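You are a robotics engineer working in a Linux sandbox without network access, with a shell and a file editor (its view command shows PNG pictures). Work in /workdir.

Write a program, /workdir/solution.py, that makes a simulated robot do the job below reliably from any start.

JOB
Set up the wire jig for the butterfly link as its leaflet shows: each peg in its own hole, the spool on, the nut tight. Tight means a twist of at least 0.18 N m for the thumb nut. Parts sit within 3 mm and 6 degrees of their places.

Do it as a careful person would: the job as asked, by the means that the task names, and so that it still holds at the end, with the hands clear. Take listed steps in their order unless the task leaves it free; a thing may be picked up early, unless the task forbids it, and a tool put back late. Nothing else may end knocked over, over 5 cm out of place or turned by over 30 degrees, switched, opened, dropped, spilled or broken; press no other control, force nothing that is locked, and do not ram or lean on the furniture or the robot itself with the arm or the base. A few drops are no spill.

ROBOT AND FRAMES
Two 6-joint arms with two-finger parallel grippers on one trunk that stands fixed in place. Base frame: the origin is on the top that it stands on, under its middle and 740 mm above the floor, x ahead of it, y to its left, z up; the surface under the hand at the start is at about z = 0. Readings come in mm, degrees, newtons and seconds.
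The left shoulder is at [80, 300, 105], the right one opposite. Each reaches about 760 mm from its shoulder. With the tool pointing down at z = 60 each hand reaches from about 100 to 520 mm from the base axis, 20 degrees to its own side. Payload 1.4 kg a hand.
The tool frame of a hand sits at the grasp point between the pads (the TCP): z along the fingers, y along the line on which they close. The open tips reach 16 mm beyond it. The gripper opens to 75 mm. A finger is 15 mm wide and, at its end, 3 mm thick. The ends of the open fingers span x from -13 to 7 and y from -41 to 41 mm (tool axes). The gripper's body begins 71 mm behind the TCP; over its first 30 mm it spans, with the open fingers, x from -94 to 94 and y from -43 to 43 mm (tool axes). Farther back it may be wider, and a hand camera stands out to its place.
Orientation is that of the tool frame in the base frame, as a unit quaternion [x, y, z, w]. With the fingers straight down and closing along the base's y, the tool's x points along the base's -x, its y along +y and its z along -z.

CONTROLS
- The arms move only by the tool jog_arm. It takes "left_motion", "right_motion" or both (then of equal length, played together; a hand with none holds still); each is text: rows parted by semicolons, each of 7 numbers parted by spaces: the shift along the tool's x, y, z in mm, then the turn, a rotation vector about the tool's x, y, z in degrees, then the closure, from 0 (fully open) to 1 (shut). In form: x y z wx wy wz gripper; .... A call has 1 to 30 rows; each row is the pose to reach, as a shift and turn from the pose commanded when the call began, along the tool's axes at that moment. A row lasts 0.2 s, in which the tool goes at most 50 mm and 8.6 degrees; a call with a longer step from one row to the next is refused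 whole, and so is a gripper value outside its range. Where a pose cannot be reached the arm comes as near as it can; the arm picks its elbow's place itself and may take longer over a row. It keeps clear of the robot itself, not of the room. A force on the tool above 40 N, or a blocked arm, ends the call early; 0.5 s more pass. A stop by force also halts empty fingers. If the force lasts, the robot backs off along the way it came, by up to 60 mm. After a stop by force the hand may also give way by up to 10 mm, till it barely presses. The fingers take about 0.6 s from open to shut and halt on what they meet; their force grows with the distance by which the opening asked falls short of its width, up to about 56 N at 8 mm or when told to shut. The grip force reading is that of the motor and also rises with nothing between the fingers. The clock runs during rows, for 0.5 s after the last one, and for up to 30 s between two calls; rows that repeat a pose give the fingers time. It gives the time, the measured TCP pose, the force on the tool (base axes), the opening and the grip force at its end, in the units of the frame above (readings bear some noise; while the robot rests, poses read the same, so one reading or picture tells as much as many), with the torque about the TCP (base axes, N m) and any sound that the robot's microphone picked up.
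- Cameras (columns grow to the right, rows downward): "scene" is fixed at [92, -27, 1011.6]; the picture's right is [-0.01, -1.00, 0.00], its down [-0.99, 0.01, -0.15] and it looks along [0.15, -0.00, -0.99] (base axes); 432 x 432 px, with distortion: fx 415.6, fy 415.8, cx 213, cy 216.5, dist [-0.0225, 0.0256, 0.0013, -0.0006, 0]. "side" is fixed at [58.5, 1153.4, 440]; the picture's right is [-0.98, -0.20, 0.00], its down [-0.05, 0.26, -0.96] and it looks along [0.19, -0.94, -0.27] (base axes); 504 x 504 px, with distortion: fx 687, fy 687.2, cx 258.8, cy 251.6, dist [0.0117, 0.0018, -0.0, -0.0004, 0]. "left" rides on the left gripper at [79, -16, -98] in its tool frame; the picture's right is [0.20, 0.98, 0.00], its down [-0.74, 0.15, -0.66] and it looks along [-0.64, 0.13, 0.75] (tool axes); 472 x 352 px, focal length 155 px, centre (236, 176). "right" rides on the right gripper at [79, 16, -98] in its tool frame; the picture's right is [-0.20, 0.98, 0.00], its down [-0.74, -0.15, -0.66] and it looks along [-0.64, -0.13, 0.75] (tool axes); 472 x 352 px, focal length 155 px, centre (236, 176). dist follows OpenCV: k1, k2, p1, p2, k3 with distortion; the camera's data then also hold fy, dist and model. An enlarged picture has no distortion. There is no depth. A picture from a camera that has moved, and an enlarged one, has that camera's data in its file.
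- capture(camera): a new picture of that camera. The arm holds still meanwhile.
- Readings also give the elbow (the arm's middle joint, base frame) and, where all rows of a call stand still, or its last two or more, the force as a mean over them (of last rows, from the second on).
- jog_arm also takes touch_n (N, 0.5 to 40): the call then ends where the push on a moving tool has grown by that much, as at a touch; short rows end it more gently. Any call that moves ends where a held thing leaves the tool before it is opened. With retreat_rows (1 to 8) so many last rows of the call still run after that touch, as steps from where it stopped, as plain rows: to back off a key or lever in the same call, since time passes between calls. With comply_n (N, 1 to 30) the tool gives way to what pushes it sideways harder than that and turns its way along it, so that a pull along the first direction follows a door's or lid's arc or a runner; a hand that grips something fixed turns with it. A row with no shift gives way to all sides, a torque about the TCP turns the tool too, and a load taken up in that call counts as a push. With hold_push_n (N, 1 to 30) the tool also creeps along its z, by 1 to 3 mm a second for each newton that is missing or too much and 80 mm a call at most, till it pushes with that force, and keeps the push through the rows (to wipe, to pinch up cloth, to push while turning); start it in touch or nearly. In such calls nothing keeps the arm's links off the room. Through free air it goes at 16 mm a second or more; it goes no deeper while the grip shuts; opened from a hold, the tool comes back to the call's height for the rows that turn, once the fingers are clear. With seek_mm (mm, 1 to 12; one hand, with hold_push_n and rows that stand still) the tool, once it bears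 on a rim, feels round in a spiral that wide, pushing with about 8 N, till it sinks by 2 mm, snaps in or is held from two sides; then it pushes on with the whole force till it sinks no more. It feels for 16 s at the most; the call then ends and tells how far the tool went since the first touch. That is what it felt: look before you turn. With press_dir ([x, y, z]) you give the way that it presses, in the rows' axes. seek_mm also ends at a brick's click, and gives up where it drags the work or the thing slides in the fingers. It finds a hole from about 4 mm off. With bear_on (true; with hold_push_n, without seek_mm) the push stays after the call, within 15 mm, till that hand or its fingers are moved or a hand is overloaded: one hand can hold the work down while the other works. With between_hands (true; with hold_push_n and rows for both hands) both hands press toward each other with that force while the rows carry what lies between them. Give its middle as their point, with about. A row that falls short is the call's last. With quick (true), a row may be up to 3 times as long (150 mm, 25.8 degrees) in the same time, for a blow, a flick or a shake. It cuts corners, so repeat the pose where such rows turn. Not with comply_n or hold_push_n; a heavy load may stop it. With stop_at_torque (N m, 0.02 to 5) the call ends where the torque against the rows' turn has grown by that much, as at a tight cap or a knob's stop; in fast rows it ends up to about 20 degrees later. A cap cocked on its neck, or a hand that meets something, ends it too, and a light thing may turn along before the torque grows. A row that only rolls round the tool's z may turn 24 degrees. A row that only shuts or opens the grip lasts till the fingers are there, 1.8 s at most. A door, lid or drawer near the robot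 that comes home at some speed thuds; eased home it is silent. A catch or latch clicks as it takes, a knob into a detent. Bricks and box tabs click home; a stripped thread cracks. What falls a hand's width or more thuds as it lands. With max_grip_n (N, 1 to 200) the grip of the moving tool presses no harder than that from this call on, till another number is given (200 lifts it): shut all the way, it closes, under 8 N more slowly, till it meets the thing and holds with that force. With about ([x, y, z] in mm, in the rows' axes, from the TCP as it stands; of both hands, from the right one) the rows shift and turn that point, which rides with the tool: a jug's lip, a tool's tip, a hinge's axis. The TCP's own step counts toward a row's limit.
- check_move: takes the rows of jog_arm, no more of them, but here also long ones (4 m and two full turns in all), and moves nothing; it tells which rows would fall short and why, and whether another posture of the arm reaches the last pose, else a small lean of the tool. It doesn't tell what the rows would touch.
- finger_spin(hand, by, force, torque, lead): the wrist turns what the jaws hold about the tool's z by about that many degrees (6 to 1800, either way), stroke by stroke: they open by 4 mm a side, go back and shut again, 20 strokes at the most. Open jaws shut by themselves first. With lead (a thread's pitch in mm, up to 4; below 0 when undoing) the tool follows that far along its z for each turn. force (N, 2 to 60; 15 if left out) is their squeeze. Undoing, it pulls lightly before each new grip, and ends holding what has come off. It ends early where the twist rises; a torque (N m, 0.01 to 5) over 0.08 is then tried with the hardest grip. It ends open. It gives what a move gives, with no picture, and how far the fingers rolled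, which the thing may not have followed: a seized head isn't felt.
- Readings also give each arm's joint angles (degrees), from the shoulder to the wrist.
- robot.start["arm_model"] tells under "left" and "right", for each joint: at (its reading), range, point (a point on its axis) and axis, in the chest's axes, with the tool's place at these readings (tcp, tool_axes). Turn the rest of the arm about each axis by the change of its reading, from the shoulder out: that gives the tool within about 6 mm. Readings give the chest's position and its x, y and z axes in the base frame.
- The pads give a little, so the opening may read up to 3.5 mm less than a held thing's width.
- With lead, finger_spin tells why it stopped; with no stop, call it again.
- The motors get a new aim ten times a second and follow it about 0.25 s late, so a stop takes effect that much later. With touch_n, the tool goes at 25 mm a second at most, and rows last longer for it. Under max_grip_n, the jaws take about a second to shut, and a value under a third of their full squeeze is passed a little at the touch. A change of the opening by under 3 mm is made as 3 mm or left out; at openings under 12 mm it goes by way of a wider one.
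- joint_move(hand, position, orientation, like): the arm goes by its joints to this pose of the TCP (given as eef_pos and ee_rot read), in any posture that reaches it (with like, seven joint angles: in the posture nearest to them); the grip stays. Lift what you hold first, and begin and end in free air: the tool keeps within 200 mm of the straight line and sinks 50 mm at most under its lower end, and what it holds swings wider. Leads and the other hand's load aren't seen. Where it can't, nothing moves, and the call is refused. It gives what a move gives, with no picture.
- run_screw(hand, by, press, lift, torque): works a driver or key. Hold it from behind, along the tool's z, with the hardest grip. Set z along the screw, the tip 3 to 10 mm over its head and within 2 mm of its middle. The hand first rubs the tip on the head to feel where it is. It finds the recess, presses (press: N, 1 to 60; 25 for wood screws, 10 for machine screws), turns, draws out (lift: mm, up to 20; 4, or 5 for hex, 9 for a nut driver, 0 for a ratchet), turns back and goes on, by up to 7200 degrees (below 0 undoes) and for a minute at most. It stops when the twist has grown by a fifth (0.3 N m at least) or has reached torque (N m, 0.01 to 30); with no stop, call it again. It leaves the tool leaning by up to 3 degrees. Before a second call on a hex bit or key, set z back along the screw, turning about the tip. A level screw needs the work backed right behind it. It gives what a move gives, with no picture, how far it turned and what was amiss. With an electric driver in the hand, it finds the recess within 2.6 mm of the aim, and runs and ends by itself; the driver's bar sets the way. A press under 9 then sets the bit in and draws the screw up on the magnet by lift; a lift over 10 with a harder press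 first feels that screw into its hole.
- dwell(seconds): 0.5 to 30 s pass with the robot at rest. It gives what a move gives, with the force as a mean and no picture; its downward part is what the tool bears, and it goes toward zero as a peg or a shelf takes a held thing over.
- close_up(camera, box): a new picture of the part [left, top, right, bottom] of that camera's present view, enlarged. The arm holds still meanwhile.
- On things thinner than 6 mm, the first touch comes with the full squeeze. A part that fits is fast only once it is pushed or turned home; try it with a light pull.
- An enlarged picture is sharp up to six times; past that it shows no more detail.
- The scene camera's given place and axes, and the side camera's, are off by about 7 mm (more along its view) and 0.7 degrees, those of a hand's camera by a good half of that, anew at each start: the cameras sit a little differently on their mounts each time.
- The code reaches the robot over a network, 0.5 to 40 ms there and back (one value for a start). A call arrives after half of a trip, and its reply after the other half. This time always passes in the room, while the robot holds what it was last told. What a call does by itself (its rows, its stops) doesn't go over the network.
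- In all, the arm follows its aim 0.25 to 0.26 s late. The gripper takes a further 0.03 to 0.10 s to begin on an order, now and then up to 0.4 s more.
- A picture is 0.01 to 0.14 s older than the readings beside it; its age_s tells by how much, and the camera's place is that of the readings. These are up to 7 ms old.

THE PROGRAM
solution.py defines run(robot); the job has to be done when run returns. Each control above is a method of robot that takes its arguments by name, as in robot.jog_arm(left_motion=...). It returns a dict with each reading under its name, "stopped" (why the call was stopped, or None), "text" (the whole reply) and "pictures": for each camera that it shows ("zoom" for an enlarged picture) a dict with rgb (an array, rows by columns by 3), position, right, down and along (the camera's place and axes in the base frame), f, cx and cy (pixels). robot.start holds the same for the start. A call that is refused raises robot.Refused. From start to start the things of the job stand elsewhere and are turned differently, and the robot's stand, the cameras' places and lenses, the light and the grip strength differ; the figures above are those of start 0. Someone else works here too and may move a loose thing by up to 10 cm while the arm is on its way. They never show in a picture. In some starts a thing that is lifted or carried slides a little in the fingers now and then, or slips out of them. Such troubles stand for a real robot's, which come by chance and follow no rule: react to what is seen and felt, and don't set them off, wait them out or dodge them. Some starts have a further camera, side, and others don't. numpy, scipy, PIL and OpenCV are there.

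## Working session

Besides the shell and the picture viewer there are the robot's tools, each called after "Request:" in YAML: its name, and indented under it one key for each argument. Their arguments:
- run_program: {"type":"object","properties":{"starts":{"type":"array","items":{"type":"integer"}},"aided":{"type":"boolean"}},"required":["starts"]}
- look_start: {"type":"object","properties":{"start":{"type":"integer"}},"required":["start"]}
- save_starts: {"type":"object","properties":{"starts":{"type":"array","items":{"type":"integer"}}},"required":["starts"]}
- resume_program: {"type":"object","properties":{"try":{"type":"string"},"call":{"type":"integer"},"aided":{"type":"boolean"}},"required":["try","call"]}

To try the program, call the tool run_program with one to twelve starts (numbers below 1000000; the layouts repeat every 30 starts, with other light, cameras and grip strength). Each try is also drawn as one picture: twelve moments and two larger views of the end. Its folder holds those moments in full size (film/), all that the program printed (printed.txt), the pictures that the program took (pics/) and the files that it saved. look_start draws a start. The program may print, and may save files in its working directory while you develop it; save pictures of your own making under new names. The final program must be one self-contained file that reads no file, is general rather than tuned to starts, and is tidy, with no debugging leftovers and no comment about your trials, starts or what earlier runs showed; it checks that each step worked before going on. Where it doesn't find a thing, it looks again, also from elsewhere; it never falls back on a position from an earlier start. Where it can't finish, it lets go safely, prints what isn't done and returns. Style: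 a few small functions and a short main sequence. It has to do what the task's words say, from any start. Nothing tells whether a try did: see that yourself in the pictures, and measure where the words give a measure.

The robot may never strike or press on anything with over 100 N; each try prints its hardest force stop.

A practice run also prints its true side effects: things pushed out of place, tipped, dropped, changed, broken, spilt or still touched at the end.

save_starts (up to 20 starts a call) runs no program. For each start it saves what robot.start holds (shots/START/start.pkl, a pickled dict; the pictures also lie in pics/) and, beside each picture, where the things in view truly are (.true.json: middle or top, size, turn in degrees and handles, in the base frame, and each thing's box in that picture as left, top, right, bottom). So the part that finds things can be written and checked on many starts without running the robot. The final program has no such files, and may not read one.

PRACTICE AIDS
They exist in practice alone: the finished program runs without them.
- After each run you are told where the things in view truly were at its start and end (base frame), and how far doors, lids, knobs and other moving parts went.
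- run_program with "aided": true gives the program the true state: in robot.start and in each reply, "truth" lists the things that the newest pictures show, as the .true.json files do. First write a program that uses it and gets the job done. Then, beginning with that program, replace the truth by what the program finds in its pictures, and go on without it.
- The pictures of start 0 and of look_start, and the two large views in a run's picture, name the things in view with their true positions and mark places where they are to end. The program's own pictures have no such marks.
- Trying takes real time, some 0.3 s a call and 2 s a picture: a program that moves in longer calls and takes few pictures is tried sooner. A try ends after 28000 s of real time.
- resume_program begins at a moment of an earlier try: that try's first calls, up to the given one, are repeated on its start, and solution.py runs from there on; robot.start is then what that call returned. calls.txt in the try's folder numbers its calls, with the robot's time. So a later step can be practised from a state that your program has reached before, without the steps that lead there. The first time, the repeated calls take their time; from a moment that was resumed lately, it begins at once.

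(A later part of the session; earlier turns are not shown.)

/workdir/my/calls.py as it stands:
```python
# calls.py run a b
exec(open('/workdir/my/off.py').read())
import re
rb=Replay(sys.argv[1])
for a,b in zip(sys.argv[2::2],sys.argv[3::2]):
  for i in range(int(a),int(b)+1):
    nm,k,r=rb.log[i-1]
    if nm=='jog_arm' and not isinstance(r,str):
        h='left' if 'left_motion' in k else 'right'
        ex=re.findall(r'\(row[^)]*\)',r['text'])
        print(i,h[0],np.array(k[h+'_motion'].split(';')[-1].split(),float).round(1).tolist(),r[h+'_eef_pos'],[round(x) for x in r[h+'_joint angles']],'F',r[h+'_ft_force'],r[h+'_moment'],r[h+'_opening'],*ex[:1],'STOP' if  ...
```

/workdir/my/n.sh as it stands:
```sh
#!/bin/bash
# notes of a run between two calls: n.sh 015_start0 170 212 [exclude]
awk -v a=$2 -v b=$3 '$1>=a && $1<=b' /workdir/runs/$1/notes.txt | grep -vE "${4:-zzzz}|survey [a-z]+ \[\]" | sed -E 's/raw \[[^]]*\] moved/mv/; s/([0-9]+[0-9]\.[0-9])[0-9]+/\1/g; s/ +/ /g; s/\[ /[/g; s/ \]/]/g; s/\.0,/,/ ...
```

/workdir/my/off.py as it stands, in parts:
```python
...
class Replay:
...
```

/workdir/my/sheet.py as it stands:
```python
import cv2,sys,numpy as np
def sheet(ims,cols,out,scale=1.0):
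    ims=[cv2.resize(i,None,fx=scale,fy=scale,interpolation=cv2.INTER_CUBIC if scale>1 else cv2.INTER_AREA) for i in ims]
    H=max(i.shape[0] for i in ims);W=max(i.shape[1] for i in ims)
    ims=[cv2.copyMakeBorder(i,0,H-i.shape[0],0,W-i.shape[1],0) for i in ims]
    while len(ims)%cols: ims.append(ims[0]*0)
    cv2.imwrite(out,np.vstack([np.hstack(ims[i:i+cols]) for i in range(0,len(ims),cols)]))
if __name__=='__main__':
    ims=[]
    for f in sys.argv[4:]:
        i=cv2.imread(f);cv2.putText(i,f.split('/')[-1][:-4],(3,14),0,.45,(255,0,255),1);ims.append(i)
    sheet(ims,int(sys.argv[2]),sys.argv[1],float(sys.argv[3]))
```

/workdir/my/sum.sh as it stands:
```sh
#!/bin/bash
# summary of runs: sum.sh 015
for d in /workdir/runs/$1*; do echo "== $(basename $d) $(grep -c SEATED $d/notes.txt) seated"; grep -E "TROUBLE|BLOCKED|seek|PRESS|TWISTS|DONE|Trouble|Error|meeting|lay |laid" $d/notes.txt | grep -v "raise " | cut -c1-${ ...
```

Request:
run_program:
  starts: [4,5,8,10,11,14,15,18,19]

```text
start 4: the program ran to its end; ended at 961 s after 728 calls; force stops 0; side effects: none; picture: runs/019_start4/film.png
truly, at the start (base frame, mm): small blue peg middle [248.0, -244.0, 15.0], turned 172.0 degrees; small blue peg middle [256.0, -166.0, 25.0], turned 123.0 degrees; small blue peg middle [366.0, -14.0, 25.0], turned 24.0 degrees; small blue peg middle [126.0, -71.0, 15.0], turned -1.0 degrees; medium red peg middle [404.0, -44.0, 25.0], turned 51.0 degrees; medium red peg middle [509.0, -86.0, 25.0], turned 17.0 degrees; large yellow peg middle [293.0, -282.0, 15.0], turned 107.0 degrees; large yellow peg middle [260.0, 148.0, 25.0], turned -121.0 degrees; copper wire spool middle [228.0, 221.0, 25.0], turned -16.0 degrees; brake collar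 middle [140.0, 244.0, 13.0], turned 153.0 degrees; thumb nut middle [65.0, 112.0, 17.0], turned -27.0 degrees; short brown ring cone middle [309.0, 451.0, 28.0], turned -50.0 degrees; wire jig leaflet middle [485.0, 171.0, 133.0], turned -50.0 degrees; tall brown ring cone middle [303.0, 505.0, 40.0], turned -50.0 degrees; teal t-shirt middle [612.0, -412.0, 36.0], its own corners (two of the hem, then the upper outer ends) [[666.0, -470.0, 5.0], [614.0, -419.0, 5.0], [656.0, -311.0, 5.0], [588.0, -503.0, 5.0]], the middle of its top edge [576.0, -333.0, 9.0], 20% lying open; white basket middle [621.0, -408.0, 43.0], turned 40.0 degrees
truly, at the end (base frame, mm): small blue peg middle [197.0, -14.0, 32.0], turned -143.0 degrees; small blue peg middle [273.0, -21.0, 32.0], turned 154.0 degrees; small blue peg middle [266.0, -97.0, 32.0], turned 24.0 degrees; small blue peg middle [246.0, -44.0, 32.0], turned -14.0 degrees; medium red peg middle [207.0, -53.0, 32.0], turned 157.0 degrees; medium red peg middle [229.0, -81.0, 32.0], turned -59.0 degrees; large yellow peg middle [283.0, -60.0, 32.0], turned 123.0 degrees; large yellow peg middle [237.0, -5.0, 32.0], turned -136.0 degrees; copper wire spool middle [179.0, 36.0, 43.0], turned 89.0 degrees; brake collar middle [110.0, 267.0, 5.0], turned -82.0 degrees; thumb nut middle [65.0, 112.0, 17.0], turned -27.0 degrees; short brown ring cone middle [309.0, 451.0, 28.0], turned -50.0 degrees; tall brown ring cone middle [303.0, 505.0, 40.0], turned -50.0 degrees; wire jig leaflet middle [485.0, 171.0, 133.0], turned -50.0 degrees
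collar: the collar is not in the fingers
collar: no way to take the collar
collar: no way to take the collar
collar: no way to take the collar
collar: no way to take the collar
collar: no way to take the collar
collar: no way to take the collar
collar: no way to take the collar
collar: no way to take the collar
collar: no way to take the collar
collar: no way to take the collar
collar: no way to take the collar
Stopped: the collar could not be fitted.
Not fitted: collar, nut

start 5: the program ran to its end; ended at 931 s after 696 calls; force stops 0; side effects: none; picture: runs/019_start5/film.png
truly, at the start (base frame, mm): small blue peg middle [176.0, -178.0, 15.0], turned -115.0 degrees; small blue peg middle [195.0, -206.0, 15.0], turned -140.0 degrees; small blue peg middle [291.0, 122.0, 25.0], turned -23.0 degrees; small blue peg middle [239.0, -318.0, 7.0], turned -52.0 degrees; medium red peg middle [310.0, 164.0, 25.0], turned 101.0 degrees; medium red peg middle [443.0, -230.0, 15.0], turned 35.0 degrees; large yellow peg middle [345.0, -342.0, 15.0], turned 5.0 degrees; large yellow peg middle [414.0, 11.0, 25.0], turned -141.0 degrees; copper wire spool middle [170.0, 174.0, 25.0], turned -20.0 degrees; brake collar middle [147.0, 82.0, 15.0], turned -146.0 degrees; thumb nut middle [-10.0, 87.0, 7.0], turned 14.0 degrees; short beige ring cone middle [294.0, 509.0, 28.0], turned -55.0 degrees; tall beige ring cone middle [293.0, 563.0, 40.0], turned -55.0 degrees; tall brown ring cone middle [356.0, 472.0, 40.0], turned -55.0 degrees; short brown ring cone middle [357.0, 418.0, 28.0], turned -55.0 degrees; teal t-shirt middle [579.0, -469.0, 36.0], its own corners (two of the hem, then the upper outer ends) [[628.0, -531.0, 5.0], [580.0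, -476.0, 5.0], [632.0, -372.0, 5.0], [547.0, -557.0, 5.0]], the middle of its top edge [551.0, -386.0, 9.0], 20% lying open
truly, at the end (base frame, mm): 
nut: no clear way for the left arm
nut: no clear way for the left arm
nut: no clear way for the left arm
nut: no clear way for the left arm
nut: no clear way for the left arm
nut: no clear way for the left arm
nut: no clear way for the left arm
nut: no clear way for the left arm
nut: no clear way for the left arm
nut: no clear way for the left arm
nut: no clear way for the left arm
nut: no clear way for the left arm
Stopped: the nut could not be fitted.
Not fitted: nut

start 8: the program ran to its end; ended at 1101 s after 807 calls; force stops 0; side effects: none; picture: runs/019_start8/film.png
truly, at the start (base frame, mm): small blue peg middle [306.0, -280.0, 15.0], turned -99.0 degrees; small blue peg middle [205.0, -178.0, 25.0], turned -10.0 degrees; small blue peg middle [410.0, -157.0, 25.0], turned -91.0 degrees; small blue peg middle [344.0, -268.0, 15.0], turned 155.0 degrees; medium red peg middle [476.0, 101.0, 25.0], turned -141.0 degrees; medium red peg middle [453.0, -235.0, 25.0], turned 55.0 degrees; large yellow peg middle [250.0, -269.0, 15.0], turned -164.0 degrees; large yellow peg middle [402.0, -102.0, 25.0], turned -156.0 degrees; copper wire spool middle [437.0, 217.0, 25.0], turned -38.0 degrees; brake collar middle [272.0, 176.0, 15.0], turned -105.0 degrees; thumb nut middle [204.0, 211.0, 17.0], turned -68.0 degrees; teal t-shirt middle [339.0, -538.0, 36.0], its own corners (two of the hem, then the upper outer ends) [[343.0, -617.0, 5.0], [335.0, -545.0, 5.0], [437.0, -489.0, 5.0], [262.0, -593.0, 5.0]], the middle of its top edge [362.0, -454.0, 9.0], 20% lying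 open; white basket middle [348.0, -541.0, 43.0], turned 0.0 degrees; short brown ring cone middle [658.0, 319.0, 28.0], turned -90.0 degrees; green project board middle [343.0, 4.0, 13.0], turned -90.0 degrees; short white ring cone middle [658.0, -371.0, 28.0], turned -90.0 degrees
truly, at the end (base frame, mm): small blue peg middle [275.0, 33.0, 32.0], turned -92.0 degrees; small blue peg middle [293.0, -21.0, 32.0], turned 6.0 degrees; small blue peg middle [329.0, -21.0, 32.0], turned -45.0 degrees; small blue peg middle [275.0, -75.0, 32.0], turned -125.0 degrees; medium red peg middle [257.0, -39.0, 32.0], turned 160.0 degrees; medium red peg middle [257.0, -3.0, 32.0], turned 84.0 degrees; large yellow peg middle [311.0, -57.0, 32.0], turned 170.0 degrees; large yellow peg middle [311.0, 15.0, 32.0], turned 146.0 degrees; copper wire spool middle [294.0, 84.0, 43.0], turned 23.0 degrees; brake collar middle [293.0, 84.0, 62.0], turned -90.0 degrees; thumb nut middle [293.0, 84.0, 74.0], turned 5.0 degrees; teal t-shirt middle [339.0, -538.0, 36.0], its own corners (two of the hem, then the upper outer ends) [[343.0, -617.0, 5.0], [335.0, -545.0, 5.0], [437.0, -489.0, 5.0], [262.0, -593.0, 5.0]], the middle of its top edge [362.0, -454.0, 9.0], 20% lying open; white basket middle [348.0, -541.0, 43.0], turned 0.0 degrees
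blue: the blue is not in its place

start 10: the program ran to its end; ended at 1125 s after 819 calls; force stops 0; side effects: none; picture: runs/019_start10/film.png
truly, at the start (base frame, mm): small blue peg middle [164.0, -169.0, 15.0], turned 57.0 degrees; small blue peg middle [181.0, -223.0, 15.0], turned -67.0 degrees; small blue peg middle [428.0, -206.0, 25.0], turned 178.0 degrees; small blue peg middle [170.0, -66.0, 15.0], turned -60.0 degrees; medium red peg middle [389.0, -134.0, 25.0], turned -128.0 degrees; medium red peg middle [376.0, -342.0, 10.0], turned -1.0 degrees; large yellow peg middle [253.0, -397.0, 15.0], turned 107.0 degrees; large yellow peg middle [391.0, 28.0, 25.0], turned -1.0 degrees; copper wire spool middle [424.0, -70.0, 25.0], turned 105.0 degrees; brake collar middle [272.0, 81.0, 15.0], turned -88.0 degrees; thumb nut middle [176.0, 167.0, 17.0], turned 112.0 degrees; green project board middle [321.0, -61.0, 13.0], turned -88.0 degrees; short brown ring cone middle [623.0, 267.0, 28.0], turned -88.0 degrees; short beige ring cone middle [619.0, 377.0, 28.0], turned -88.0 degrees; tall brown ring cone middle [651.0, 313.0, 40.0], turned -88.0 degrees; wire jig middle [271.0, -55.0, 46.0], turned -88.0 degrees
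truly, at the end (base frame, mm): small blue peg middle [272.0, -88.0, 32.0], turned 72.0 degrees; small blue peg middle [257.0, -142.0, 32.0], turned -36.0 degrees; small blue peg middle [252.0, -34.0, 32.0], turned -107.0 degrees; small blue peg middle [308.0, -86.0, 32.0], turned -76.0 degrees; medium red peg middle [236.0, -71.0, 32.0], turned -75.0 degrees; medium red peg middle [237.0, -107.0, 32.0], turned 125.0 degrees; large yellow peg middle [289.0, -51.0, 32.0], turned 165.0 degrees; large yellow peg middle [292.0, -123.0, 32.0], turned -17.0 degrees; copper wire spool middle [269.0, 17.0, 43.0], turned 119.0 degrees; brake collar middle [268.0, 17.0, 62.0], turned -18.0 degrees; thumb nut middle [269.0, 17.0, 74.0], turned 149.0 degrees; teal t-shirt middle [339.0, -602.0, 36.0], its own corners (two of the hem, then the upper outer ends) [[347.0, -681.0, 5.0], [336.0, -609.0, 5.0], [435.0, -549.0, 5.0], [264.0, -660.0, 5.0]], the middle of its top edge [359.0, -518.0, 9.0], 20% lying open; white basket middle [348.0, -605.0, 43.0], turned 2.0 degrees; green project board middle [321.0, -61.0, 13.0], turned -88.0 degrees; wire jig middle [271.0, -55.0, 46.0], turned -88.0 degrees
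collar: the collar is not where it was
nut: stopped in row 16 (right hand): the held thing left the tool; the commanded pose is now the measured one

start 11: the program ran to its end; ended at 914 s after 677 calls; force stops 0; side effects: none; picture: runs/019_start11/film.png
truly, at the start (base frame, mm): small blue peg middle [243.0, -138.0, 29.0], turned -91.0 degrees; small blue peg middle [280.0, -291.0, 15.0], turned 7.0 degrees; small blue peg middle [433.0, -125.0, 25.0], turned -173.0 degrees; small blue peg middle [164.0, -133.0, 15.0], turned 111.0 degrees; medium red peg middle [436.0, 84.0, 25.0], turned -12.0 degrees; medium red peg middle [389.0, -245.0, 25.0], turned -168.0 degrees; large yellow peg middle [150.0, -227.0, 15.0], turned -102.0 degrees; large yellow peg middle [402.0, -78.0, 25.0], turned 25.0 degrees; copper wire spool middle [384.0, 201.0, 25.0], turned -154.0 degrees; brake collar middle [294.0, 242.0, 15.0], turned 157.0 degrees; thumb nut middle [219.0, 214.0, 17.0], turned 126.0 degrees; short brown ring cone middle [633.0, 325.0, 28.0], turned -91.0 degrees; short white ring cone middle [626.0, -365.0, 28.0], turned -91.0 degrees; teal t-shirt middle [305.0, -529.0, 36.0], its own corners (two of the hem, then the upper outer ends) [[309.0, -608.0, 5.0], [301.0, -536.0, 5.0], [404.0, -480.0, 5.0], [227.0, -583.0, 5.0]], the middle of its top edge [329.0, -445.0, 9.0], 20% lying open; white basket middle [314.0, -532.0, 43.0], turned -1.0 degrees; tall white ring cone middle [656.0, -320.0, 40.0], turned -91.0 degrees
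truly, at the end (base frame, mm): small blue peg middle [246.0, -65.0, 32.0], turned -76.0 degrees; small blue peg middle [265.0, -11.0, 32.0], turned 50.0 degrees; small blue peg middle [247.0, 43.0, 32.0], turned -158.0 degrees; small blue peg middle [301.0, -12.0, 32.0], turned -157.0 degrees; medium red peg middle [228.0, -29.0, 32.0], turned -72.0 degrees; medium red peg middle [229.0, 7.0, 32.0], turned -95.0 degrees; large yellow peg middle [282.0, -47.0, 32.0], turned -26.0 degrees; large yellow peg middle [283.0, 25.0, 32.0], turned 52.0 degrees; copper wire spool middle [266.0, 94.0, 43.0], turned -139.0 degrees; brake collar middle [266.0, 93.0, 62.0], turned 135.0 degrees; thumb nut middle [266.0, 94.0, 74.0], turned 135.0 degrees; teal t-shirt middle [305.0, -529.0, 36.0], its own corners (two of the hem, then the upper outer ends) [[309.0, -608.0, 5.0], [301.0, -536.0, 5.0], [404.0, -480.0, 5.0], [227.0, -583.0, 5.0]], the middle of its top edge [329.0, -445.0, 9.0], 20% lying open; white basket middle [314.0, -532.0, 43.0], turned -1.0 degrees
collar: the collar is not where it was

start 14: the program ran to its end; ended at 1189 s after 880 calls; force stops 0; side effects: none; picture: runs/019_start14/film.png
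truly, at the start (base frame, mm): small blue peg middle [194.0, -121.0, 25.0], turned 0.0 degrees; small blue peg middle [151.0, 15.0, 15.0], turned 180.0 degrees; small blue peg middle [429.0, -132.0, 25.0], turned 131.0 degrees; small blue peg middle [179.0, 64.0, 15.0], turned -39.0 degrees; medium red peg middle [444.0, -89.0, 25.0], turned 148.0 degrees; medium red peg middle [430.0, -187.0, 15.0], turned 167.0 degrees; large yellow peg middle [199.0, -173.0, 15.0], turned -174.0 degrees; large yellow peg middle [444.0, -15.0, 25.0], turned 96.0 degrees; copper wire spool middle [441.0, 278.0, 25.0], turned 56.0 degrees; brake collar middle [311.0, 282.0, 15.0], turned 92.0 degrees; thumb nut middle [196.0, 354.0, 11.0], turned 87.0 degrees; teal t-shirt middle [293.0, -453.0, 36.0], its own corners (two of the hem, then the upper outer ends) [[293.0, -532.0, 5.0], [289.0, -459.0, 5.0], [394.0, -409.0, 5.0], [213.0, -503.0, 5.0]], the middle of its top edge [321.0, -370.0, 9.0], 20% lying open; white basket middle [302.0, -456.0, 43.0], turned -3.0 degrees; short white ring cone middle [621.0, -304.0, 28.0], turned -93.0 degrees; wire jig middle [278.0, 99.0, 46.0], turned -93.0 degrees; short grey ring cone middle [615.0, -413.0, 28.0], turned -93.0 degrees
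truly, at the end (base frame, mm): small blue peg middle [261.0, 121.0, 32.0], turned 45.0 degrees; small blue peg middle [276.0, 66.0, 32.0], turned -156.0 degrees; small blue peg middle [255.0, 13.0, 32.0], turned 160.0 degrees; small blue peg middle [312.0, 64.0, 32.0], turned -24.0 degrees; medium red peg middle [239.0, 50.0, 32.0], turned 160.0 degrees; medium red peg middle [241.0, 86.0, 32.0], turned -162.0 degrees; large yellow peg middle [292.0, 29.0, 32.0], turned 95.0 degrees; large yellow peg middle [296.0, 101.0, 32.0], turned 96.0 degrees; copper wire spool middle [282.0, 171.0, 43.0], turned -17.0 degrees; brake collar middle [282.0, 171.0, 62.0], turned 111.0 degrees; thumb nut middle [282.0, 171.0, 74.0], turned 180.0 degrees; teal t-shirt middle [293.0, -453.0, 36.0], its own corners (two of the hem, then the upper outer ends) [[293.0, -532.0, 5.0], [289.0, -459.0, 5.0], [394.0, -409.0, 5.0], [213.0, -503.0, 5.0]], the middle of its top edge [321.0, -370.0, 9.0], 20% lying open; white basket middle [302.0, -456.0, 43.0], turned -3.0 degrees; wire jig middle [278.0, 99.0, 46.0], turned -93.0 degrees
red: the red is not where it was
nut: the left hand did not get there
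nut: the left hand did not get there

start 15: the program ran to its end; ended at 1004 s after 717 calls; force stops 0; side effects: none; picture: runs/019_start15/film.png
truly, at the start (base frame, mm): small blue peg middle [179.0, -59.0, 15.0], turned 4.0 degrees; small blue peg middle [231.0, -83.0, 25.0], turned 61.0 degrees; small blue peg middle [469.0, -55.0, 25.0], turned 39.0 degrees; small blue peg middle [240.0, -45.0, 25.0], turned -154.0 degrees; medium red peg middle [457.0, 248.0, 25.0], turned 116.0 degrees; medium red peg middle [425.0, -130.0, 25.0], turned 42.0 degrees; large yellow peg middle [202.0, -141.0, 15.0], turned 63.0 degrees; large yellow peg middle [458.0, 168.0, 25.0], turned 40.0 degrees; copper wire spool middle [540.0, 281.0, 25.0], turned 106.0 degrees; brake collar middle [461.0, 349.0, 15.0], turned 137.0 degrees; thumb nut middle [320.0, 328.0, 17.0], turned -176.0 degrees; teal t-shirt middle [286.0, -420.0, 36.0], its own corners (two of the hem, then the upper outer ends) [[277.0, -499.0, 5.0], [281.0, -427.0, 5.0], [391.0, -389.0, 5.0], [201.0, -461.0, 5.0]], the middle of its top edge [323.0, -342.0, 9.0], 20% lying open; white basket middle [295.0, -425.0, 43.0], turned -10.0 degrees; wire jig middle [335.0, 129.0, 46.0], turned -100.0 degrees; short white ring cone middle [629.0, -311.0, 28.0], turned -100.0 degrees; green project board middle [383.0, 113.0, 13.0], turned -100.0 degrees
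truly, at the end (base frame, mm): small blue peg middle [330.0, 97.0, 32.0], turned 39.0 degrees; small blue peg middle [322.0, 153.0, 32.0], turned -160.0 degrees; small blue peg middle [303.0, 47.0, 32.0], turned 52.0 degrees; small blue peg middle [365.0, 90.0, 32.0], turned 160.0 degrees; medium red peg middle [298.0, 121.0, 32.0], turned -114.0 degrees; medium red peg middle [291.0, 85.0, 32.0], turned 147.0 degrees; large yellow peg middle [342.0, 59.0, 32.0], turned 62.0 degrees; large yellow peg middle [354.0, 130.0, 32.0], turned 24.0 degrees; copper wire spool middle [349.0, 200.0, 43.0], turned 54.0 degrees; brake collar middle [348.0, 200.0, 62.0], turned 137.0 degrees; thumb nut middle [348.0, 200.0, 74.0], turned 169.0 degrees; teal t-shirt middle [286.0, -420.0, 36.0], its own corners (two of the hem, then the upper outer ends) [[277.0, -499.0, 5.0], [281.0, -427.0, 5.0], [391.0, -389.0, 5.0], [201.0, -461.0, 5.0]], the middle of its top edge [323.0, -342.0, 9.0], 20% lying open; white basket middle [295.0, -425.0, 43.0], turned -10.0 degrees; wire jig middle [335.0, 129.0, 46.0], turned -100.0 degrees
spool: stopped in row 7 (left hand): the held thing left the tool; the commanded pose is now the measured one

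start 18: the program ran to its end; ended at 904 s after 660 calls; force stops 0; side effects: none; picture: runs/019_start18/film.png
truly, at the start (base frame, mm): small blue peg middle [169.0, 24.0, 25.0], turned -141.0 degrees; small blue peg middle [242.0, -214.0, 25.0], turned -119.0 degrees; small blue peg middle [446.0, 12.0, 25.0], turned 122.0 degrees; small blue peg middle [186.0, -151.0, 15.0], turned 87.0 degrees; medium red peg middle [422.0, -69.0, 25.0], turned 18.0 degrees; medium red peg middle [462.0, -203.0, 25.0], turned -34.0 degrees; large yellow peg middle [239.0, -287.0, 15.0], turned -116.0 degrees; large yellow peg middle [400.0, 72.0, 25.0], turned 67.0 degrees; copper wire spool middle [367.0, 217.0, 25.0], turned -99.0 degrees; brake collar middle [214.0, 237.0, 15.0], turned 66.0 degrees; thumb nut middle [137.0, 207.0, 17.0], turned -56.0 degrees; teal t-shirt middle [446.0, -506.0, 36.0], its own corners (two of the hem, then the upper outer ends) [[471.0, -581.0, 5.0], [444.0, -514.0, 5.0], [529.0, -433.0, 5.0], [386.0, -579.0, 5.0]], the middle of its top edge [447.0, -419.0, 9.0], 20% lying open; white basket middle [456.0, -507.0, 43.0], turned 15.0 degrees; tall brown ring cone middle [553.0, 455.0, 40.0], turned -75.0 degrees; short beige ring cone middle [508.0, 510.0, 28.0], turned -75.0 degrees; wire jig leaflet middle [562.0, 85.0, 133.0], turned -74.0 degrees
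truly, at the end (base frame, mm): small blue peg middle [239.0, 30.0, 32.0], turned -120.0 degrees; small blue peg middle [270.0, -18.0, 32.0], turned -89.0 degrees; small blue peg middle [266.0, -74.0, 32.0], turned 107.0 degrees; small blue peg middle [305.0, -9.0, 32.0], turned 88.0 degrees; medium red peg middle [240.0, -44.0, 32.0], turned -153.0 degrees; medium red peg middle [230.0, -9.0, 32.0], turned -4.0 degrees; large yellow peg middle [278.0, 22.0, 32.0], turned -101.0 degrees; large yellow peg middle [297.0, -48.0, 32.0], turned 52.0 degrees; copper wire spool middle [243.0, 83.0, 43.0], turned -35.0 degrees; brake collar middle [243.0, 84.0, 62.0], turned 76.0 degrees; thumb nut middle [243.0, 84.0, 74.0], turned -44.0 degrees; teal t-shirt middle [446.0, -506.0, 36.0], its own corners (two of the hem, then the upper outer ends) [[471.0, -581.0, 5.0], [444.0, -514.0, 5.0], [529.0, -433.0, 5.0], [386.0, -579.0, 5.0]], the middle of its top edge [447.0, -419.0, 9.0], 20% lying open; white basket middle [456.0, -507.0, 43.0], turned 15.0 degrees; short beige ring cone middle [508.0, 510.0, 28.0], turned -75.0 degrees; short brown ring cone middle [536.0, 404.0, 28.0], turned -75.0 degrees; tall beige ring cone middle [525.0, 562.0, 40.0], turned -75.0 degrees

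start 19: the program ran to its end; ended at 968 s after 704 calls; force stops 0; side effects: none; picture: runs/019_start19/film.png
truly, at the start (base frame, mm): small blue peg middle [222.0, 53.0, 15.0], turned -90.0 degrees; small blue peg middle [155.0, -169.0, 15.0], turned -144.0 degrees; small blue peg middle [407.0, -245.0, 25.0], turned -136.0 degrees; small blue peg middle [198.0, -16.0, 15.0], turned -66.0 degrees; medium red peg middle [425.0, -124.0, 25.0], turned 71.0 degrees; medium red peg middle [337.0, -259.0, 29.0], turned -103.0 degrees; large yellow peg middle [150.0, -219.0, 15.0], turned 5.0 degrees; large yellow peg middle [479.0, -84.0, 25.0], turned 23.0 degrees; copper wire spool middle [446.0, 1.0, 25.0], turned 49.0 degrees; brake collar middle [299.0, 141.0, 15.0], turned -17.0 degrees; thumb nut middle [340.0, 267.0, 7.0], turned 97.0 degrees; green project board middle [360.0, -22.0, 13.0], turned -103.0 degrees; short white ring cone middle [585.0, -457.0, 28.0], turned -103.0 degrees; tall white ring cone middle [624.0, -419.0, 40.0], turned -103.0 degrees; wire jig leaflet middle [623.0, -81.0, 133.0], turned -103.0 degrees; teal t-shirt middle [236.0, -549.0, 36.0], its own corners (two of the hem, then the upper outer ends) [[224.0, -628.0, 5.0], [231.0, -555.0, 5.0], [343.0, -523.0, 5.0], [149.0, -586.0, 5.0]], the middle of its top edge [277.0, -473.0, 9.0], 20% lying open
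truly, at the end (base frame, mm): small blue peg middle [276.0, -84.0, 32.0], turned -165.0 degrees; small blue peg middle [341.0, -43.0, 32.0], turned -126.0 degrees; small blue peg middle [305.0, -35.0, 32.0], turned -98.0 degrees; small blue peg middle [300.0, 22.0, 32.0], turned -64.0 degrees; medium red peg middle [274.0, -10.0, 32.0], turned 17.0 degrees; medium red peg middle [266.0, -45.0, 32.0], turned 32.0 degrees; large yellow peg middle [331.0, -4.0, 32.0], turned -48.0 degrees; large yellow peg middle [315.0, -74.0, 32.0], turned 23.0 degrees; copper wire spool middle [330.0, 67.0, 43.0], turned 53.0 degrees; brake collar middle [329.0, 67.0, 62.0], turned -90.0 degrees; thumb nut middle [329.0, 67.0, 74.0], turned -1.0 degrees; teal t-shirt middle [236.0, -549.0, 36.0], its own corners (two of the hem, then the upper outer ends) [[224.0, -628.0, 5.0], [231.0, -555.0, 5.0], [343.0, -523.0, 5.0], [149.0, -586.0, 5.0]], the middle of its top edge [277.0, -473.0, 9.0], 20% lying open; white basket middle [245.0, -555.0, 43.0], turned -13.0 degrees
nut: the nut is not on the stud
```

```bash
cd /workdir; my/sum.sh 019 150 | uniq -f1 | cut -c1-200; grep -h TOUCH runs/019*/notes.txt | cut -c1-100
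```

```text
== 019_start10 16 seated
411 lay [ 85. 110.  20.] [1. 0. 0.] 0.62
421 laid [ 2.8   0.3  -1.59]
445 meeting 1.03 35.06 [-60.43  10.67 138.61] [-0.59 -0.37  0.72] [ 37.26 -16.97 122.98  34.96  76.83  75.3 ] [ 26.63  11.02 110.26  52.74  45.83 100.
561 TROUBLE the collar is not where it was
753 TROUBLE stopped in row 16 (right hand): the held thing left the tool; the commanded pose is now the measured one
814 TWISTS 0.37 [0, 0.2, 0.27, 0.22, 0.28, 0.18, 0.13, 0.06, 0.03, -0.03, -0.11, -0.16, -0.07, 0.03, 0.14, 0.21, 0.32, 0.34, 0.39, 0.39]
819 DONE
== 019_start11 14 seated
464 TROUBLE the collar is not where it was
672 TWISTS 0.31 [0, 0.15, 0.11, 0.05, 0.0, -0.03, -0.13, -0.01, 0.03, 0.04, 0.2, 0.19, 0.27, 0.25, 0.28, 0.33, 0.35]
677 DONE
== 019_start14 16 seated
348 TROUBLE the red is not where it was
444 meeting 0.95 36.34 [ 90.06  14.22 138.42] [-0.66 -0.25  0.71] [ 29.26 -12.58 120.3   35.38  57.46  65.95] [ 26.48   9.57 112.4   49.16  45.87 100.
604 TROUBLE the left hand did not get there
674 lay [-140.   95.   22.] [0.71 0.   0.71] 2.52
687 laid [ 5.17  1.76 -1.45]
718 lay [100.  110.   19.5] [0. 0. 1.] 0.87
728 laid [0.46 0.42 1.77]
875 TWISTS 0.31 [0, 0.2, 0.25, 0.2, 0.19, 0.07, 0.05, 0.03, -0.05, -0.14, -0.04, 0.04, 0.16, 0.17, 0.36, 0.31]
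880 DONE
== 019_start15 14 seated
442 TROUBLE stopped in row 7 (left hand): the held thing left the tool; the commanded pose is now the measured one
712 TWISTS 0.32 [0, 0.11, 0.24, 0.24, 0.22, 0.08, 0.14, 0.12, 0.05, 0.01, -0.05, -0.02, 0.06, 0.18, 0.28, 0.27, 0.34, 0.34]
717 DONE
== 019_start18 13 seated
560 BLOCKED [-0.56  0.34  1.85]
561 seek [ 0.16 -1.86 -7.36] [-0.52  1.17  3.9 ]
655 TWISTS 0.31 [0, 0.21, 0.31, 0.36]
660 DONE
== 019_start19 15 seated
589 TROUBLE the nut is not on the stud
699 TWISTS 0.31 [0, -0.08, 0.04, 0.14, 0.17, 0.21, 0.26, 0.27, 0.28, 0.37, 0.34]
704 DONE
== 019_start4 20 seated
472 TROUBLE the collar is not in the fingers
496 TROUBLE no way to take the collar
726 TROUBLE final the collar could not be fitted
== 019_start5 10 seated
226 lay [ 25. 110.  17.] [1. 0. 0.] 1.47
239 laid [-0.71  0.6   0.34]
271 meeting 0.93 36.33 [-12.79  71.55 137.65] [-0.77 -0.13  0.62] [ 44.3  -25.52 132.3   23.68  88.65  64.  ] [ 27.72   8.68 112.42  47.62  45.06 100.
615 lay [-65.  110.   14.5] [ 0.  0. -1.] 1.67
615 TROUBLE no clear way for the left arm
616 lay [-65.  110.   14.5] [ 0.  0. -1.] 1.72
616 TROUBLE no clear way for the left arm
617 lay [-65.  110.   14.5] [ 0.  0. -1.] 1.92
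617 TROUBLE no clear way for the left arm
618 lay [-65.  110.   14.5] [ 0.  0. -1.] 1.98
618 TROUBLE no clear way for the left arm
619 lay [-80.  110.   14.5] [ 0.  0. -1.] 3.66
619 TROUBLE no clear way for the left arm
620 lay [-80.  110.   14.5] [ 0.  0. -1.] 3.72
620 TROUBLE no clear way for the left arm
621 lay [-80.  110.   14.5] [ 0.  0. -1.] 3.77
621 TROUBLE no clear way for the left arm
622 lay [-65.  140.   14.5] [ 0.  0. -1.] 1.93
622 TROUBLE no clear way for the left arm
623 lay [-65.  140.   14.5] [ 0.  0. -1.] 2.12
623 TROUBLE no clear way for the left arm
624 lay [-65.  140.   14.5] [ 0.  0. -1.] 3.93
624 TROUBLE no clear way for the left arm
625 lay [-65.  140.   14.5] [ 0.  0. -1.] 4.07
625 TROUBLE no clear way for the left arm
626 lay [-50.  140.   14.5] [ 0.  0. -1.] 4.18
626 TROUBLE no clear way for the left arm
626 TROUBLE final the nut could not be fitted
627 lay [-80.  110.   14.5] [ 0.  0. -1.] 3.91
== 019_start8 15 seated
249 BLOCKED [ 2.    2.03 -5.13]
250 seek [ 5.78 -1.57 -8.  ] [-3.09  1.12  9.8 ]
277 TROUBLE the blue is not in its place
337 meeting 0.92 35.78 [  4.78  -9.13 138.22] [-0.63 -0.38  0.68] [ 38.35 -19.87 125.51  28.59  75.51  59.71] [ 27.69   7.27 114.45  45.05  45.66 100.
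802 TWISTS 0.32 [0, 0.08, 0.04, -0.06, 0.01, 0.06, 0.16, 0.21, 0.21, 0.24, 0.24, 0.29, 0.33, 0.33]
807 DONE
```

```bash
cd /workdir && my/n.sh 019_start4 452 480 survey | cut -c1-220; python3 my/calls.py 019_start4 456 476; cat my/show.py; grep -il crack runs/019*/calls.txt
```

```text
454 jig 19 [-0.48 -0.04 1.01 0.18 -0.12 -0.13]
455 SEATED spool [0.52 0.14 -0.38] 0.10 2.07
455 plan collar [-255.3 101.5 13.5] 45 left cost 37.5 9.33 hold [-3.98 0 13.7] [0.59 0.64 -0.49] open 36.0 [11.8 -3.23 133.0 75.7 78.5 14.9]
458 sight collar [-261.8 103.4 13.] raw 14.1 moved [-6.43 1.89 -0.5] tilt 40.8 turned 7.79 score 1.62
458 plan collar [-261.8 103.4 13.] 41 left cost 33.4 5.51 hold [-1.03 0 15.7] [0.66 0.5 -0.56] open 42.8 [14.2 -9.97 134.6 74.5 81.3 12.8]
461 sight collar [-261.5 103.8 13.] raw 13.1 moved [0.28 0.44 -0.] tilt 40.7 turned 0.09 score 1.78
464 sight collar [-261.5 103.5 12.9] raw 13.0 moved [-0.06 -0.38 -0.07] tilt 40.5 turned 0.25 score 1.83
467 sight collar [-261.2 103.1 12.8] raw 13.0 moved [0.38 -0.4 -0.07] tilt 40.4 turned 0.31 score 1.89
471 closing [-0.46 -0.14 0.33] [0.68 0.5 -0.54]
472 TROUBLE the collar is not in the fingers
476 jig moved [0.04 0.24 0 0 0 0.]
477 still [1.81,1.83,1.84,1.82,1.81,1.81,1.81,1.82]
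456 l [0.0, 0.0, 0.0, 0.0, 0.0, 0.0, 0.4] [174.4, 25.0, 84.2] [58, 1, 0, 113, 62, 89, 98] F [-0.2, -0.6, -0.5] [-0.03, -0.04, -0.01] 47.5 
457 l [-109.4, 186.8, 6.8, -8.0, 27.5, 32.1, 0.4] [139.1, 237.6, 66.5] [12, -4, 0, 133, 76, 79, 16] F [1.5, -0.9, 0.3] [0.04, 0.0, -0.01] 47.5 
459 l [0.0, 0.0, 0.0, 0.0, 0.0, 0.0, 0.3] [139.2, 237.6, 66.4] [12, -3, 0, 133, 76, 79, 16] F [-1.2, 0.4, 0.5] [0.06, -0.01, 0.0] 54.6 
460 l [-1.6, 6.3, -0.4, -1.7, -6.9, 6.0, 0.3] [139.5, 242.4, 66.1] [14, -10, 0, 135, 75, 80, 13] F [1.1, -0.6, 0.1] [0.0, 0.03, 0.02] 54.6 
462 l [0.0, 0.0, 0.0, 0.0, 0.0, 0.0, 0.4] [140.2, 243.5, 65.3] [14, -10, 0, 135, 74, 81, 12] F [0.0, -0.5, 0.7] [0.01, 0.01, 0.02] 42.7 
463 l [-9.0, 1.7, 21.3, -1.0, -0.3, 0.2, 0.4] [141.1, 243.3, 42.8] [14, -8, 0, 138, 68, 81, 12] F [-0.4, -0.4, 0.7] [0.01, 0.01, 0.02] 42.7 
465 l [-5.9, 0.6, 16.4, -0.4, 0.4, -0.9, 0.4] [140.2, 244.3, 25.6] [14, -5, 0, 141, 64, 82, 13] F [-0.2, 0.4, 0.9] [-0.01, 0.03, 0.0] 42.7 
466 l [-0.5, -1.2, 0.0, 0.0, 0.0, 0.0, 0.4] [140.3, 243.9, 25.2] [15, -4, 0, 140, 64, 82, 13] F [-1.8, 2.0, 1.9] [-0.05, -0.03, 0.02] 42.5 
468 l [-0.3, -1.3, -0.2, 0.0, 0.0, 0.0, 0.4] [140.3, 243.2, 25.4] [15, -4, 0, 140, 64, 82, 13] F [-0.1, 2.1, 3.0] [-0.06, -0.03, 0.03] 42.5 
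469 l [-0.4, -0.9, -0.0, 0.0, 0.0, 0.0, 0.4] [140.1, 242.9, 25.4] [15, -4, 0, 140, 64, 82, 13] F [-0.2, 2.1, 1.3] [-0.05, -0.01, 0.01] 42.5 
470 l [-0.5, -0.7, -0.1, 0.0, 0.0, 0.0, 0.4] [140.2, 242.7, 25.5] [15, -4, 0, 140, 64, 82, 13] F [-0.7, 1.3, 1.9] [-0.06, -0.04, -0.02] 42.5 
471 l [-0.5, -0.6, 0.0, 0.0, 0.0, 0.0, 0.4] [140.6, 241.9, 25.7] [16, -4, 0, 140, 64, 82, 14] F [-0.8, 1.1, 1.2] [-0.03, 0.01, 0.01] 42.5 
472 l [0.0, 0.0, 0.0, 0.0, 0.0, 0.0, 1.0] [140.6, 239.3, 26.2] [16, -4, 0, 140, 64, 81, 14] F [0.2, -0.4, 2.7] [0.02, -0.04, 0.01] 0.0 
473 l [0.0, 0.0, 0.0, 0.0, 0.0, 0.0, 0.9] [140.8, 238.7, 26.0] [16, -4, 0, 140, 64, 81, 14] F [-0.6, -0.2, 1.8] [0.02, 0.0, 0.01] 5.9 
474 l [13.8, -0.7, -32.1, 0.0, 0.0, 0.0, 0.9] [143.0, 239.4, 56.7] [16, -9, 0, 136, 72, 81, 14] F [-0.9, 0.1, -0.8] [-0.04, -0.05, -0.01] 5.9 
475 l [51.3, 178.1, -162.7, -6.5, -45.2, -55.6, 0.9] [151.4, 431.0, 222.1] [-54, -35, 0, 107, 80, 91, 1] F [0.1, 0.3, 0.0] [0.04, -0.02, 0.05] 5.9 
# show.py run i j k ... -> my/a.png (pictures of those calls)
exec(open('/workdir/my/off.py').read())
rb=Replay(sys.argv[1]);ims=[];S=int(os.environ.get('S',240))
for i in map(int,sys.argv[2:]):
    nm,k,r=rb.log[i-1];im=r['pictures']['zoom']['rgb'][...,::-1];h,w=im.shape[:2];im=im[:,(w-h)//2:(w+h)//2]
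    ims.append(label(cv2.resize((255*(im/255.)**.75).astype(np.uint8),(S,S),interpolation=cv2.INTER_AREA),str(i)))
grid(ims,min(len(ims),960//S),'my/a.png')
```

```bash
cd /workdir && S=320 python3 my/show.py 019_start4 461 464 467; ls runs/019_start4/pics | wc -l; ls runs/019_start4/pics | tail -3; python3 - <<'EOF'
exec(open('/workdir/my/off.py').read())
rb=Replay('019_start4')
print(rb.log[471][2]['text'][:900]); print(list(rb.log[471][2]['pictures']))
EOF
```

```text
716
780_zoom.png
781_zoom.json
781_zoom.png
time: 587.8
left_eef_pos: [140.6, 239.3, 26.2]
left_ee_rot: [-0.001, 0.982, -0.03, -0.187]
left_ft_force: [0.2, -0.4, 2.7]
left_mean force: [-0.02, 0.15, 1.2]
left_moment: [0.02, -0.04, 0.01]
left_opening: 0.0
left_gripper_force: 0.1
left_joint angles: [15.7, -4.0, 0.0, 140.0, 64.0, 81.0, 14.3]
left_elbow: [61.0, 300.0, 368.1]
right_eef_pos: [149.3, -428.6, 217.4]
right_ee_rot: [0.452, 0.86, -0.112, 0.207]
right_ft_force: [0.6, 0.1, -1.2]
right_mean force: [0.05, -0.07, -0.86]
right_moment: [-0.01, -0.05, -0.01]
right_opening: 32.8
right_gripper_force: 0.0
right_joint angles: [-54.8, -34.8, 0.0, 107.7, 79.9, 90.5, 0.5]
right_elbow: [-15.1, -193.1, 321.9]
left joints allow a turn about the tool's z of: [10.0, -90.0]
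chest position: [0.0, 0.2, 105.1]
chest axes: [[1.0, 0.0, 0.0], [0.0, 1.0, 0.0], [0.0, 0.0, 1.0]]
[]
```

View /workdir/my/a.png

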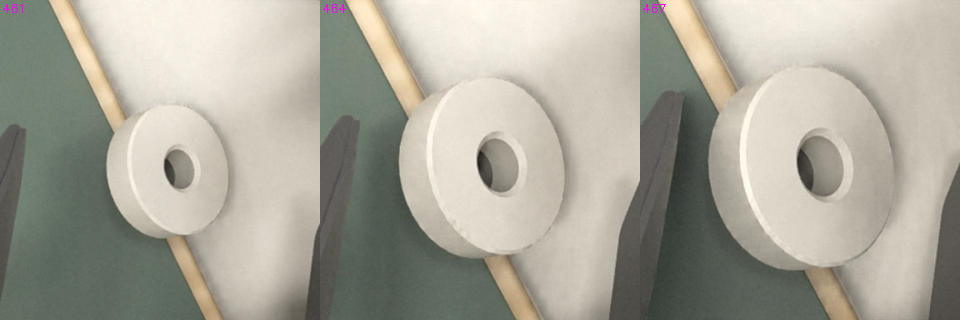

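```bash
cd /workdir && my/n.sh 019_start14 585 735 'survey|still|jig|down' | cut -c1-200; my/n.sh 019_start19 545 625 'survey|still|jig|down' | cut -c1-200
```

```text
585 held [0.95 0.05 16.0] mv [0.06 -0.07 -0.29] axis [-0 -0.01 -1.] turned 0.74 score 1.26 open 28.6
585 gap [0.54 -0.34 -0.02] [-0.86 -0.85 6.7]
589 SEATED collar [0.04 0.02 -1.8] 0.42 2.00
589 plan nut [-251.0 -97.9 13.] 60 left cost 18.6 1.42 hold [0.5 0 12.] [0.34 0 -0.94] open 39.4 [-57.4 -46.7 148.7 63.2 48.3 -68.6]
592 sight nut [-252.6 -108.6 13.] raw 9.12 moved [-1.57 -10.6 0.] tilt 53.8 turned 6.28 score 1.79
592 plan nut [-252.6 -108.6 13.] 54 left cost 19.6 2.42 hold [0.5 0 12.] [0.34 0 -0.94] open 39.4 [-52.8 -46.8 147.0 64.3 55.4 -63.5]
595 sight nut [-253.9 -108.6 13.] raw 8.65 moved [-1.33 -0.02 0.] tilt 54.4 turned 1.19 score 1.82
598 sight nut [-252.9 -108.6 13.2] raw 13.2 moved [1.07 0.06 0.27] tilt 54.4 turned 1.64 score 1.79
604 TROUBLE the left hand did not get there
624 SEATED nut [0.15 0.02 -15.4] 0.54 1.25
624 plan nut [-251.1 -97.9 13.] 60 left cost 20.6 3.44 hold [0.5 -0 12.] [0.34 0 -0.94] open 39.4 [-57.4 -46.8 148.7 63.3 48.3 -68.6]
627 sight nut [-253.0 -109.2 13.] raw 9.05 moved [-2 -11.2 0.] tilt 53.7 turned 6.40 score 1.75
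627 plan nut [-253.0 -109.2 13.] 54 left cost 21.8 4.68 hold [0.5 0 12.] [0.34 -0 -0.94] open 39.4 [-53.1 -46.8 147.0 64.4 55.5 -63.5]
630 sight nut [-253.5 -108.9 13.] raw 8.78 moved [-0.42 0.33 0.] tilt 53.8 turned 0.09 score 1.83
635 sight nut [-252.9 -108.6 13.5] raw 13.1 moved [0.55 0.26 0.58] tilt 54.2 turned 0.85 score 1.84
641 TROUBLE the left hand did not get there
661 SEATED nut [0.29 0.05 -15.3] 0.72 1.27
661 plan nut [-251.1 -97.9 13.] 60 left cost 23.7 1.11 hold [-0.18 -0 13.8] [0.98 0 -0.17] open 39.4 [-8.68 0.26 124.2 73.7 93.7 -23.4]
664 sight nut [-255 -101.5 13.] raw 14.1 moved [-3.9 -3.56 0.] tilt 55.0 turned 5.01 score 1.75
667 sight nut [-253.3 -101.0 12.9] raw 13.8 moved [1.68 0.49 -0.01] tilt 54.7 turned 0.31 score 1.77
670 sight nut [-253.5 -100.8 13.0] raw 13.2 moved [-0.23 0.2 0.06] tilt 54.7 turned 0.28 score 1.80
671 closing [-0.3 0.1 -0.17] [0.98 -0.01 -0.17]
673 held [-0.4 -0.26 12.8] mv [0.08 -0.26 -0.9] axis [0.99 -0.01 -0.15] turned 1.31 score 1.41 open 23.2
674 lay [-140 95 22.] [0.71 0 0.71] 2.52
687 laid [5.17 1.76 -1.45]
689 plan nut [-140 95 19.5] 0 left cost 1.79 0.49 hold [0.5 -0 12.] [-0 0 -1.] open 39.4 [9.09 22.4 89.7 67.6 85.8 5.87]
692 sight nut [-136.1 98.0 22.] raw 21.9 moved [3.84 3.07 2.5] tilt 44.0 turned 44.0 score 1.95
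692 plan nut [-136.1 98.0 22.] 44 right cost 16.8 0.86 hold [0.5 0 12.] [-0 -0 -1.] open 39.4 [53.8 58.8 36.7 45.3 68.0 -26.3]
697 sight nut [-140.9 101.0 22.] raw 23.0 moved [-4.76 2.99 -0.] tilt 44.2 turned 0.38 score 1.79
703 sight nut [-140.8 101.0 21.9] raw 22.9 moved [0.02 0 -0.08] tilt 42.6 turned 1.87 score 1.89
710 sight nut [-141.2 100 23.0] raw 23.4 moved [-0.31 -1.07 1.12] tilt 41.7 turned 1.04 score 1.94
715 closing [5.25 1.8 1.39] [-0.01 0.01 -1.]
717 held [7.6 0.32 12.8] mv [1.85 0.32 -0.51] axis [-0.02 -0.02 -1.] turned 1.53 score 1.50 open 23.0
718 lay [100 110 19.5] [0 0 1.] 0.87
728 laid [0.46 0.42 1.77]
730 plan nut [100 110 19.5] 0 left cost 2.57 1.26 hold [0.5 -0 12.] [-0 -0 -1.] open 39.4 [36.5 39 64.5 76.1 85.7 93.3]
546 sight nut [-262.9 -48.6 13.5] raw 6.00 moved [7.54 -4.75 4.] tilt 0.01 turned 0.07 score 1.71
550 sight nut [-261.9 -49.7 12.8] raw 12.0 moved [0.96 -1.03 -0.67] tilt 0.14 turned 0.13 score 1.82
554 sight nut [-261.4 -49.9 12.4] raw 12.4 moved [0.47 -0.23 -0.37] tilt 0.11 turned 0.07 score 1.81
555 closing [0.6 0.54 0.36] [-0.01 -0.01 -1.]
557 held [1.53 -0.22 12.0] mv [0.43 -0.22 -0.26] axis [-0.02 -0.01 -1.] turned 1.10 score 1.32 open 24.3
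560 held [1.62 -0.25 11.9] mv [0.1 -0.03 -0.18] axis [-0.02 -0.01 -1.] turned 0.19 score 1.34 open 24.3
581 held [2.63 -0.14 12.8] mv [1.01 0.11 0.89] axis [-0.06 -0.02 -1.] turned 2.19 score 1.28 open 23.2
581 gap [0.24 -0.95 8.12] [0.34 0.7 9.9]
585 SEATED nut [-0.01 -0 7.06] 0.80 1.52
589 SEATED nut [-2.41 -0.47 -20.2] 2.06 1.30
589 TROUBLE the nut is not on the stud
605 SEATED nut [-0.39 -0.53 6.17] 0.74 1.73
609 SEATED nut [-0.08 -0.12 6.46] 0.76 1.71
614 nut -40 130 [2.49 -3.51 6.46] 1.85
617 stroke [5.18 0.29 11.5] [0.64 1.6 2.3] 0.02 23.8 False
622 stroke [1.57 -0.38 13.0] [0.95 1.98 2.5] 0.02 24.8 False
```

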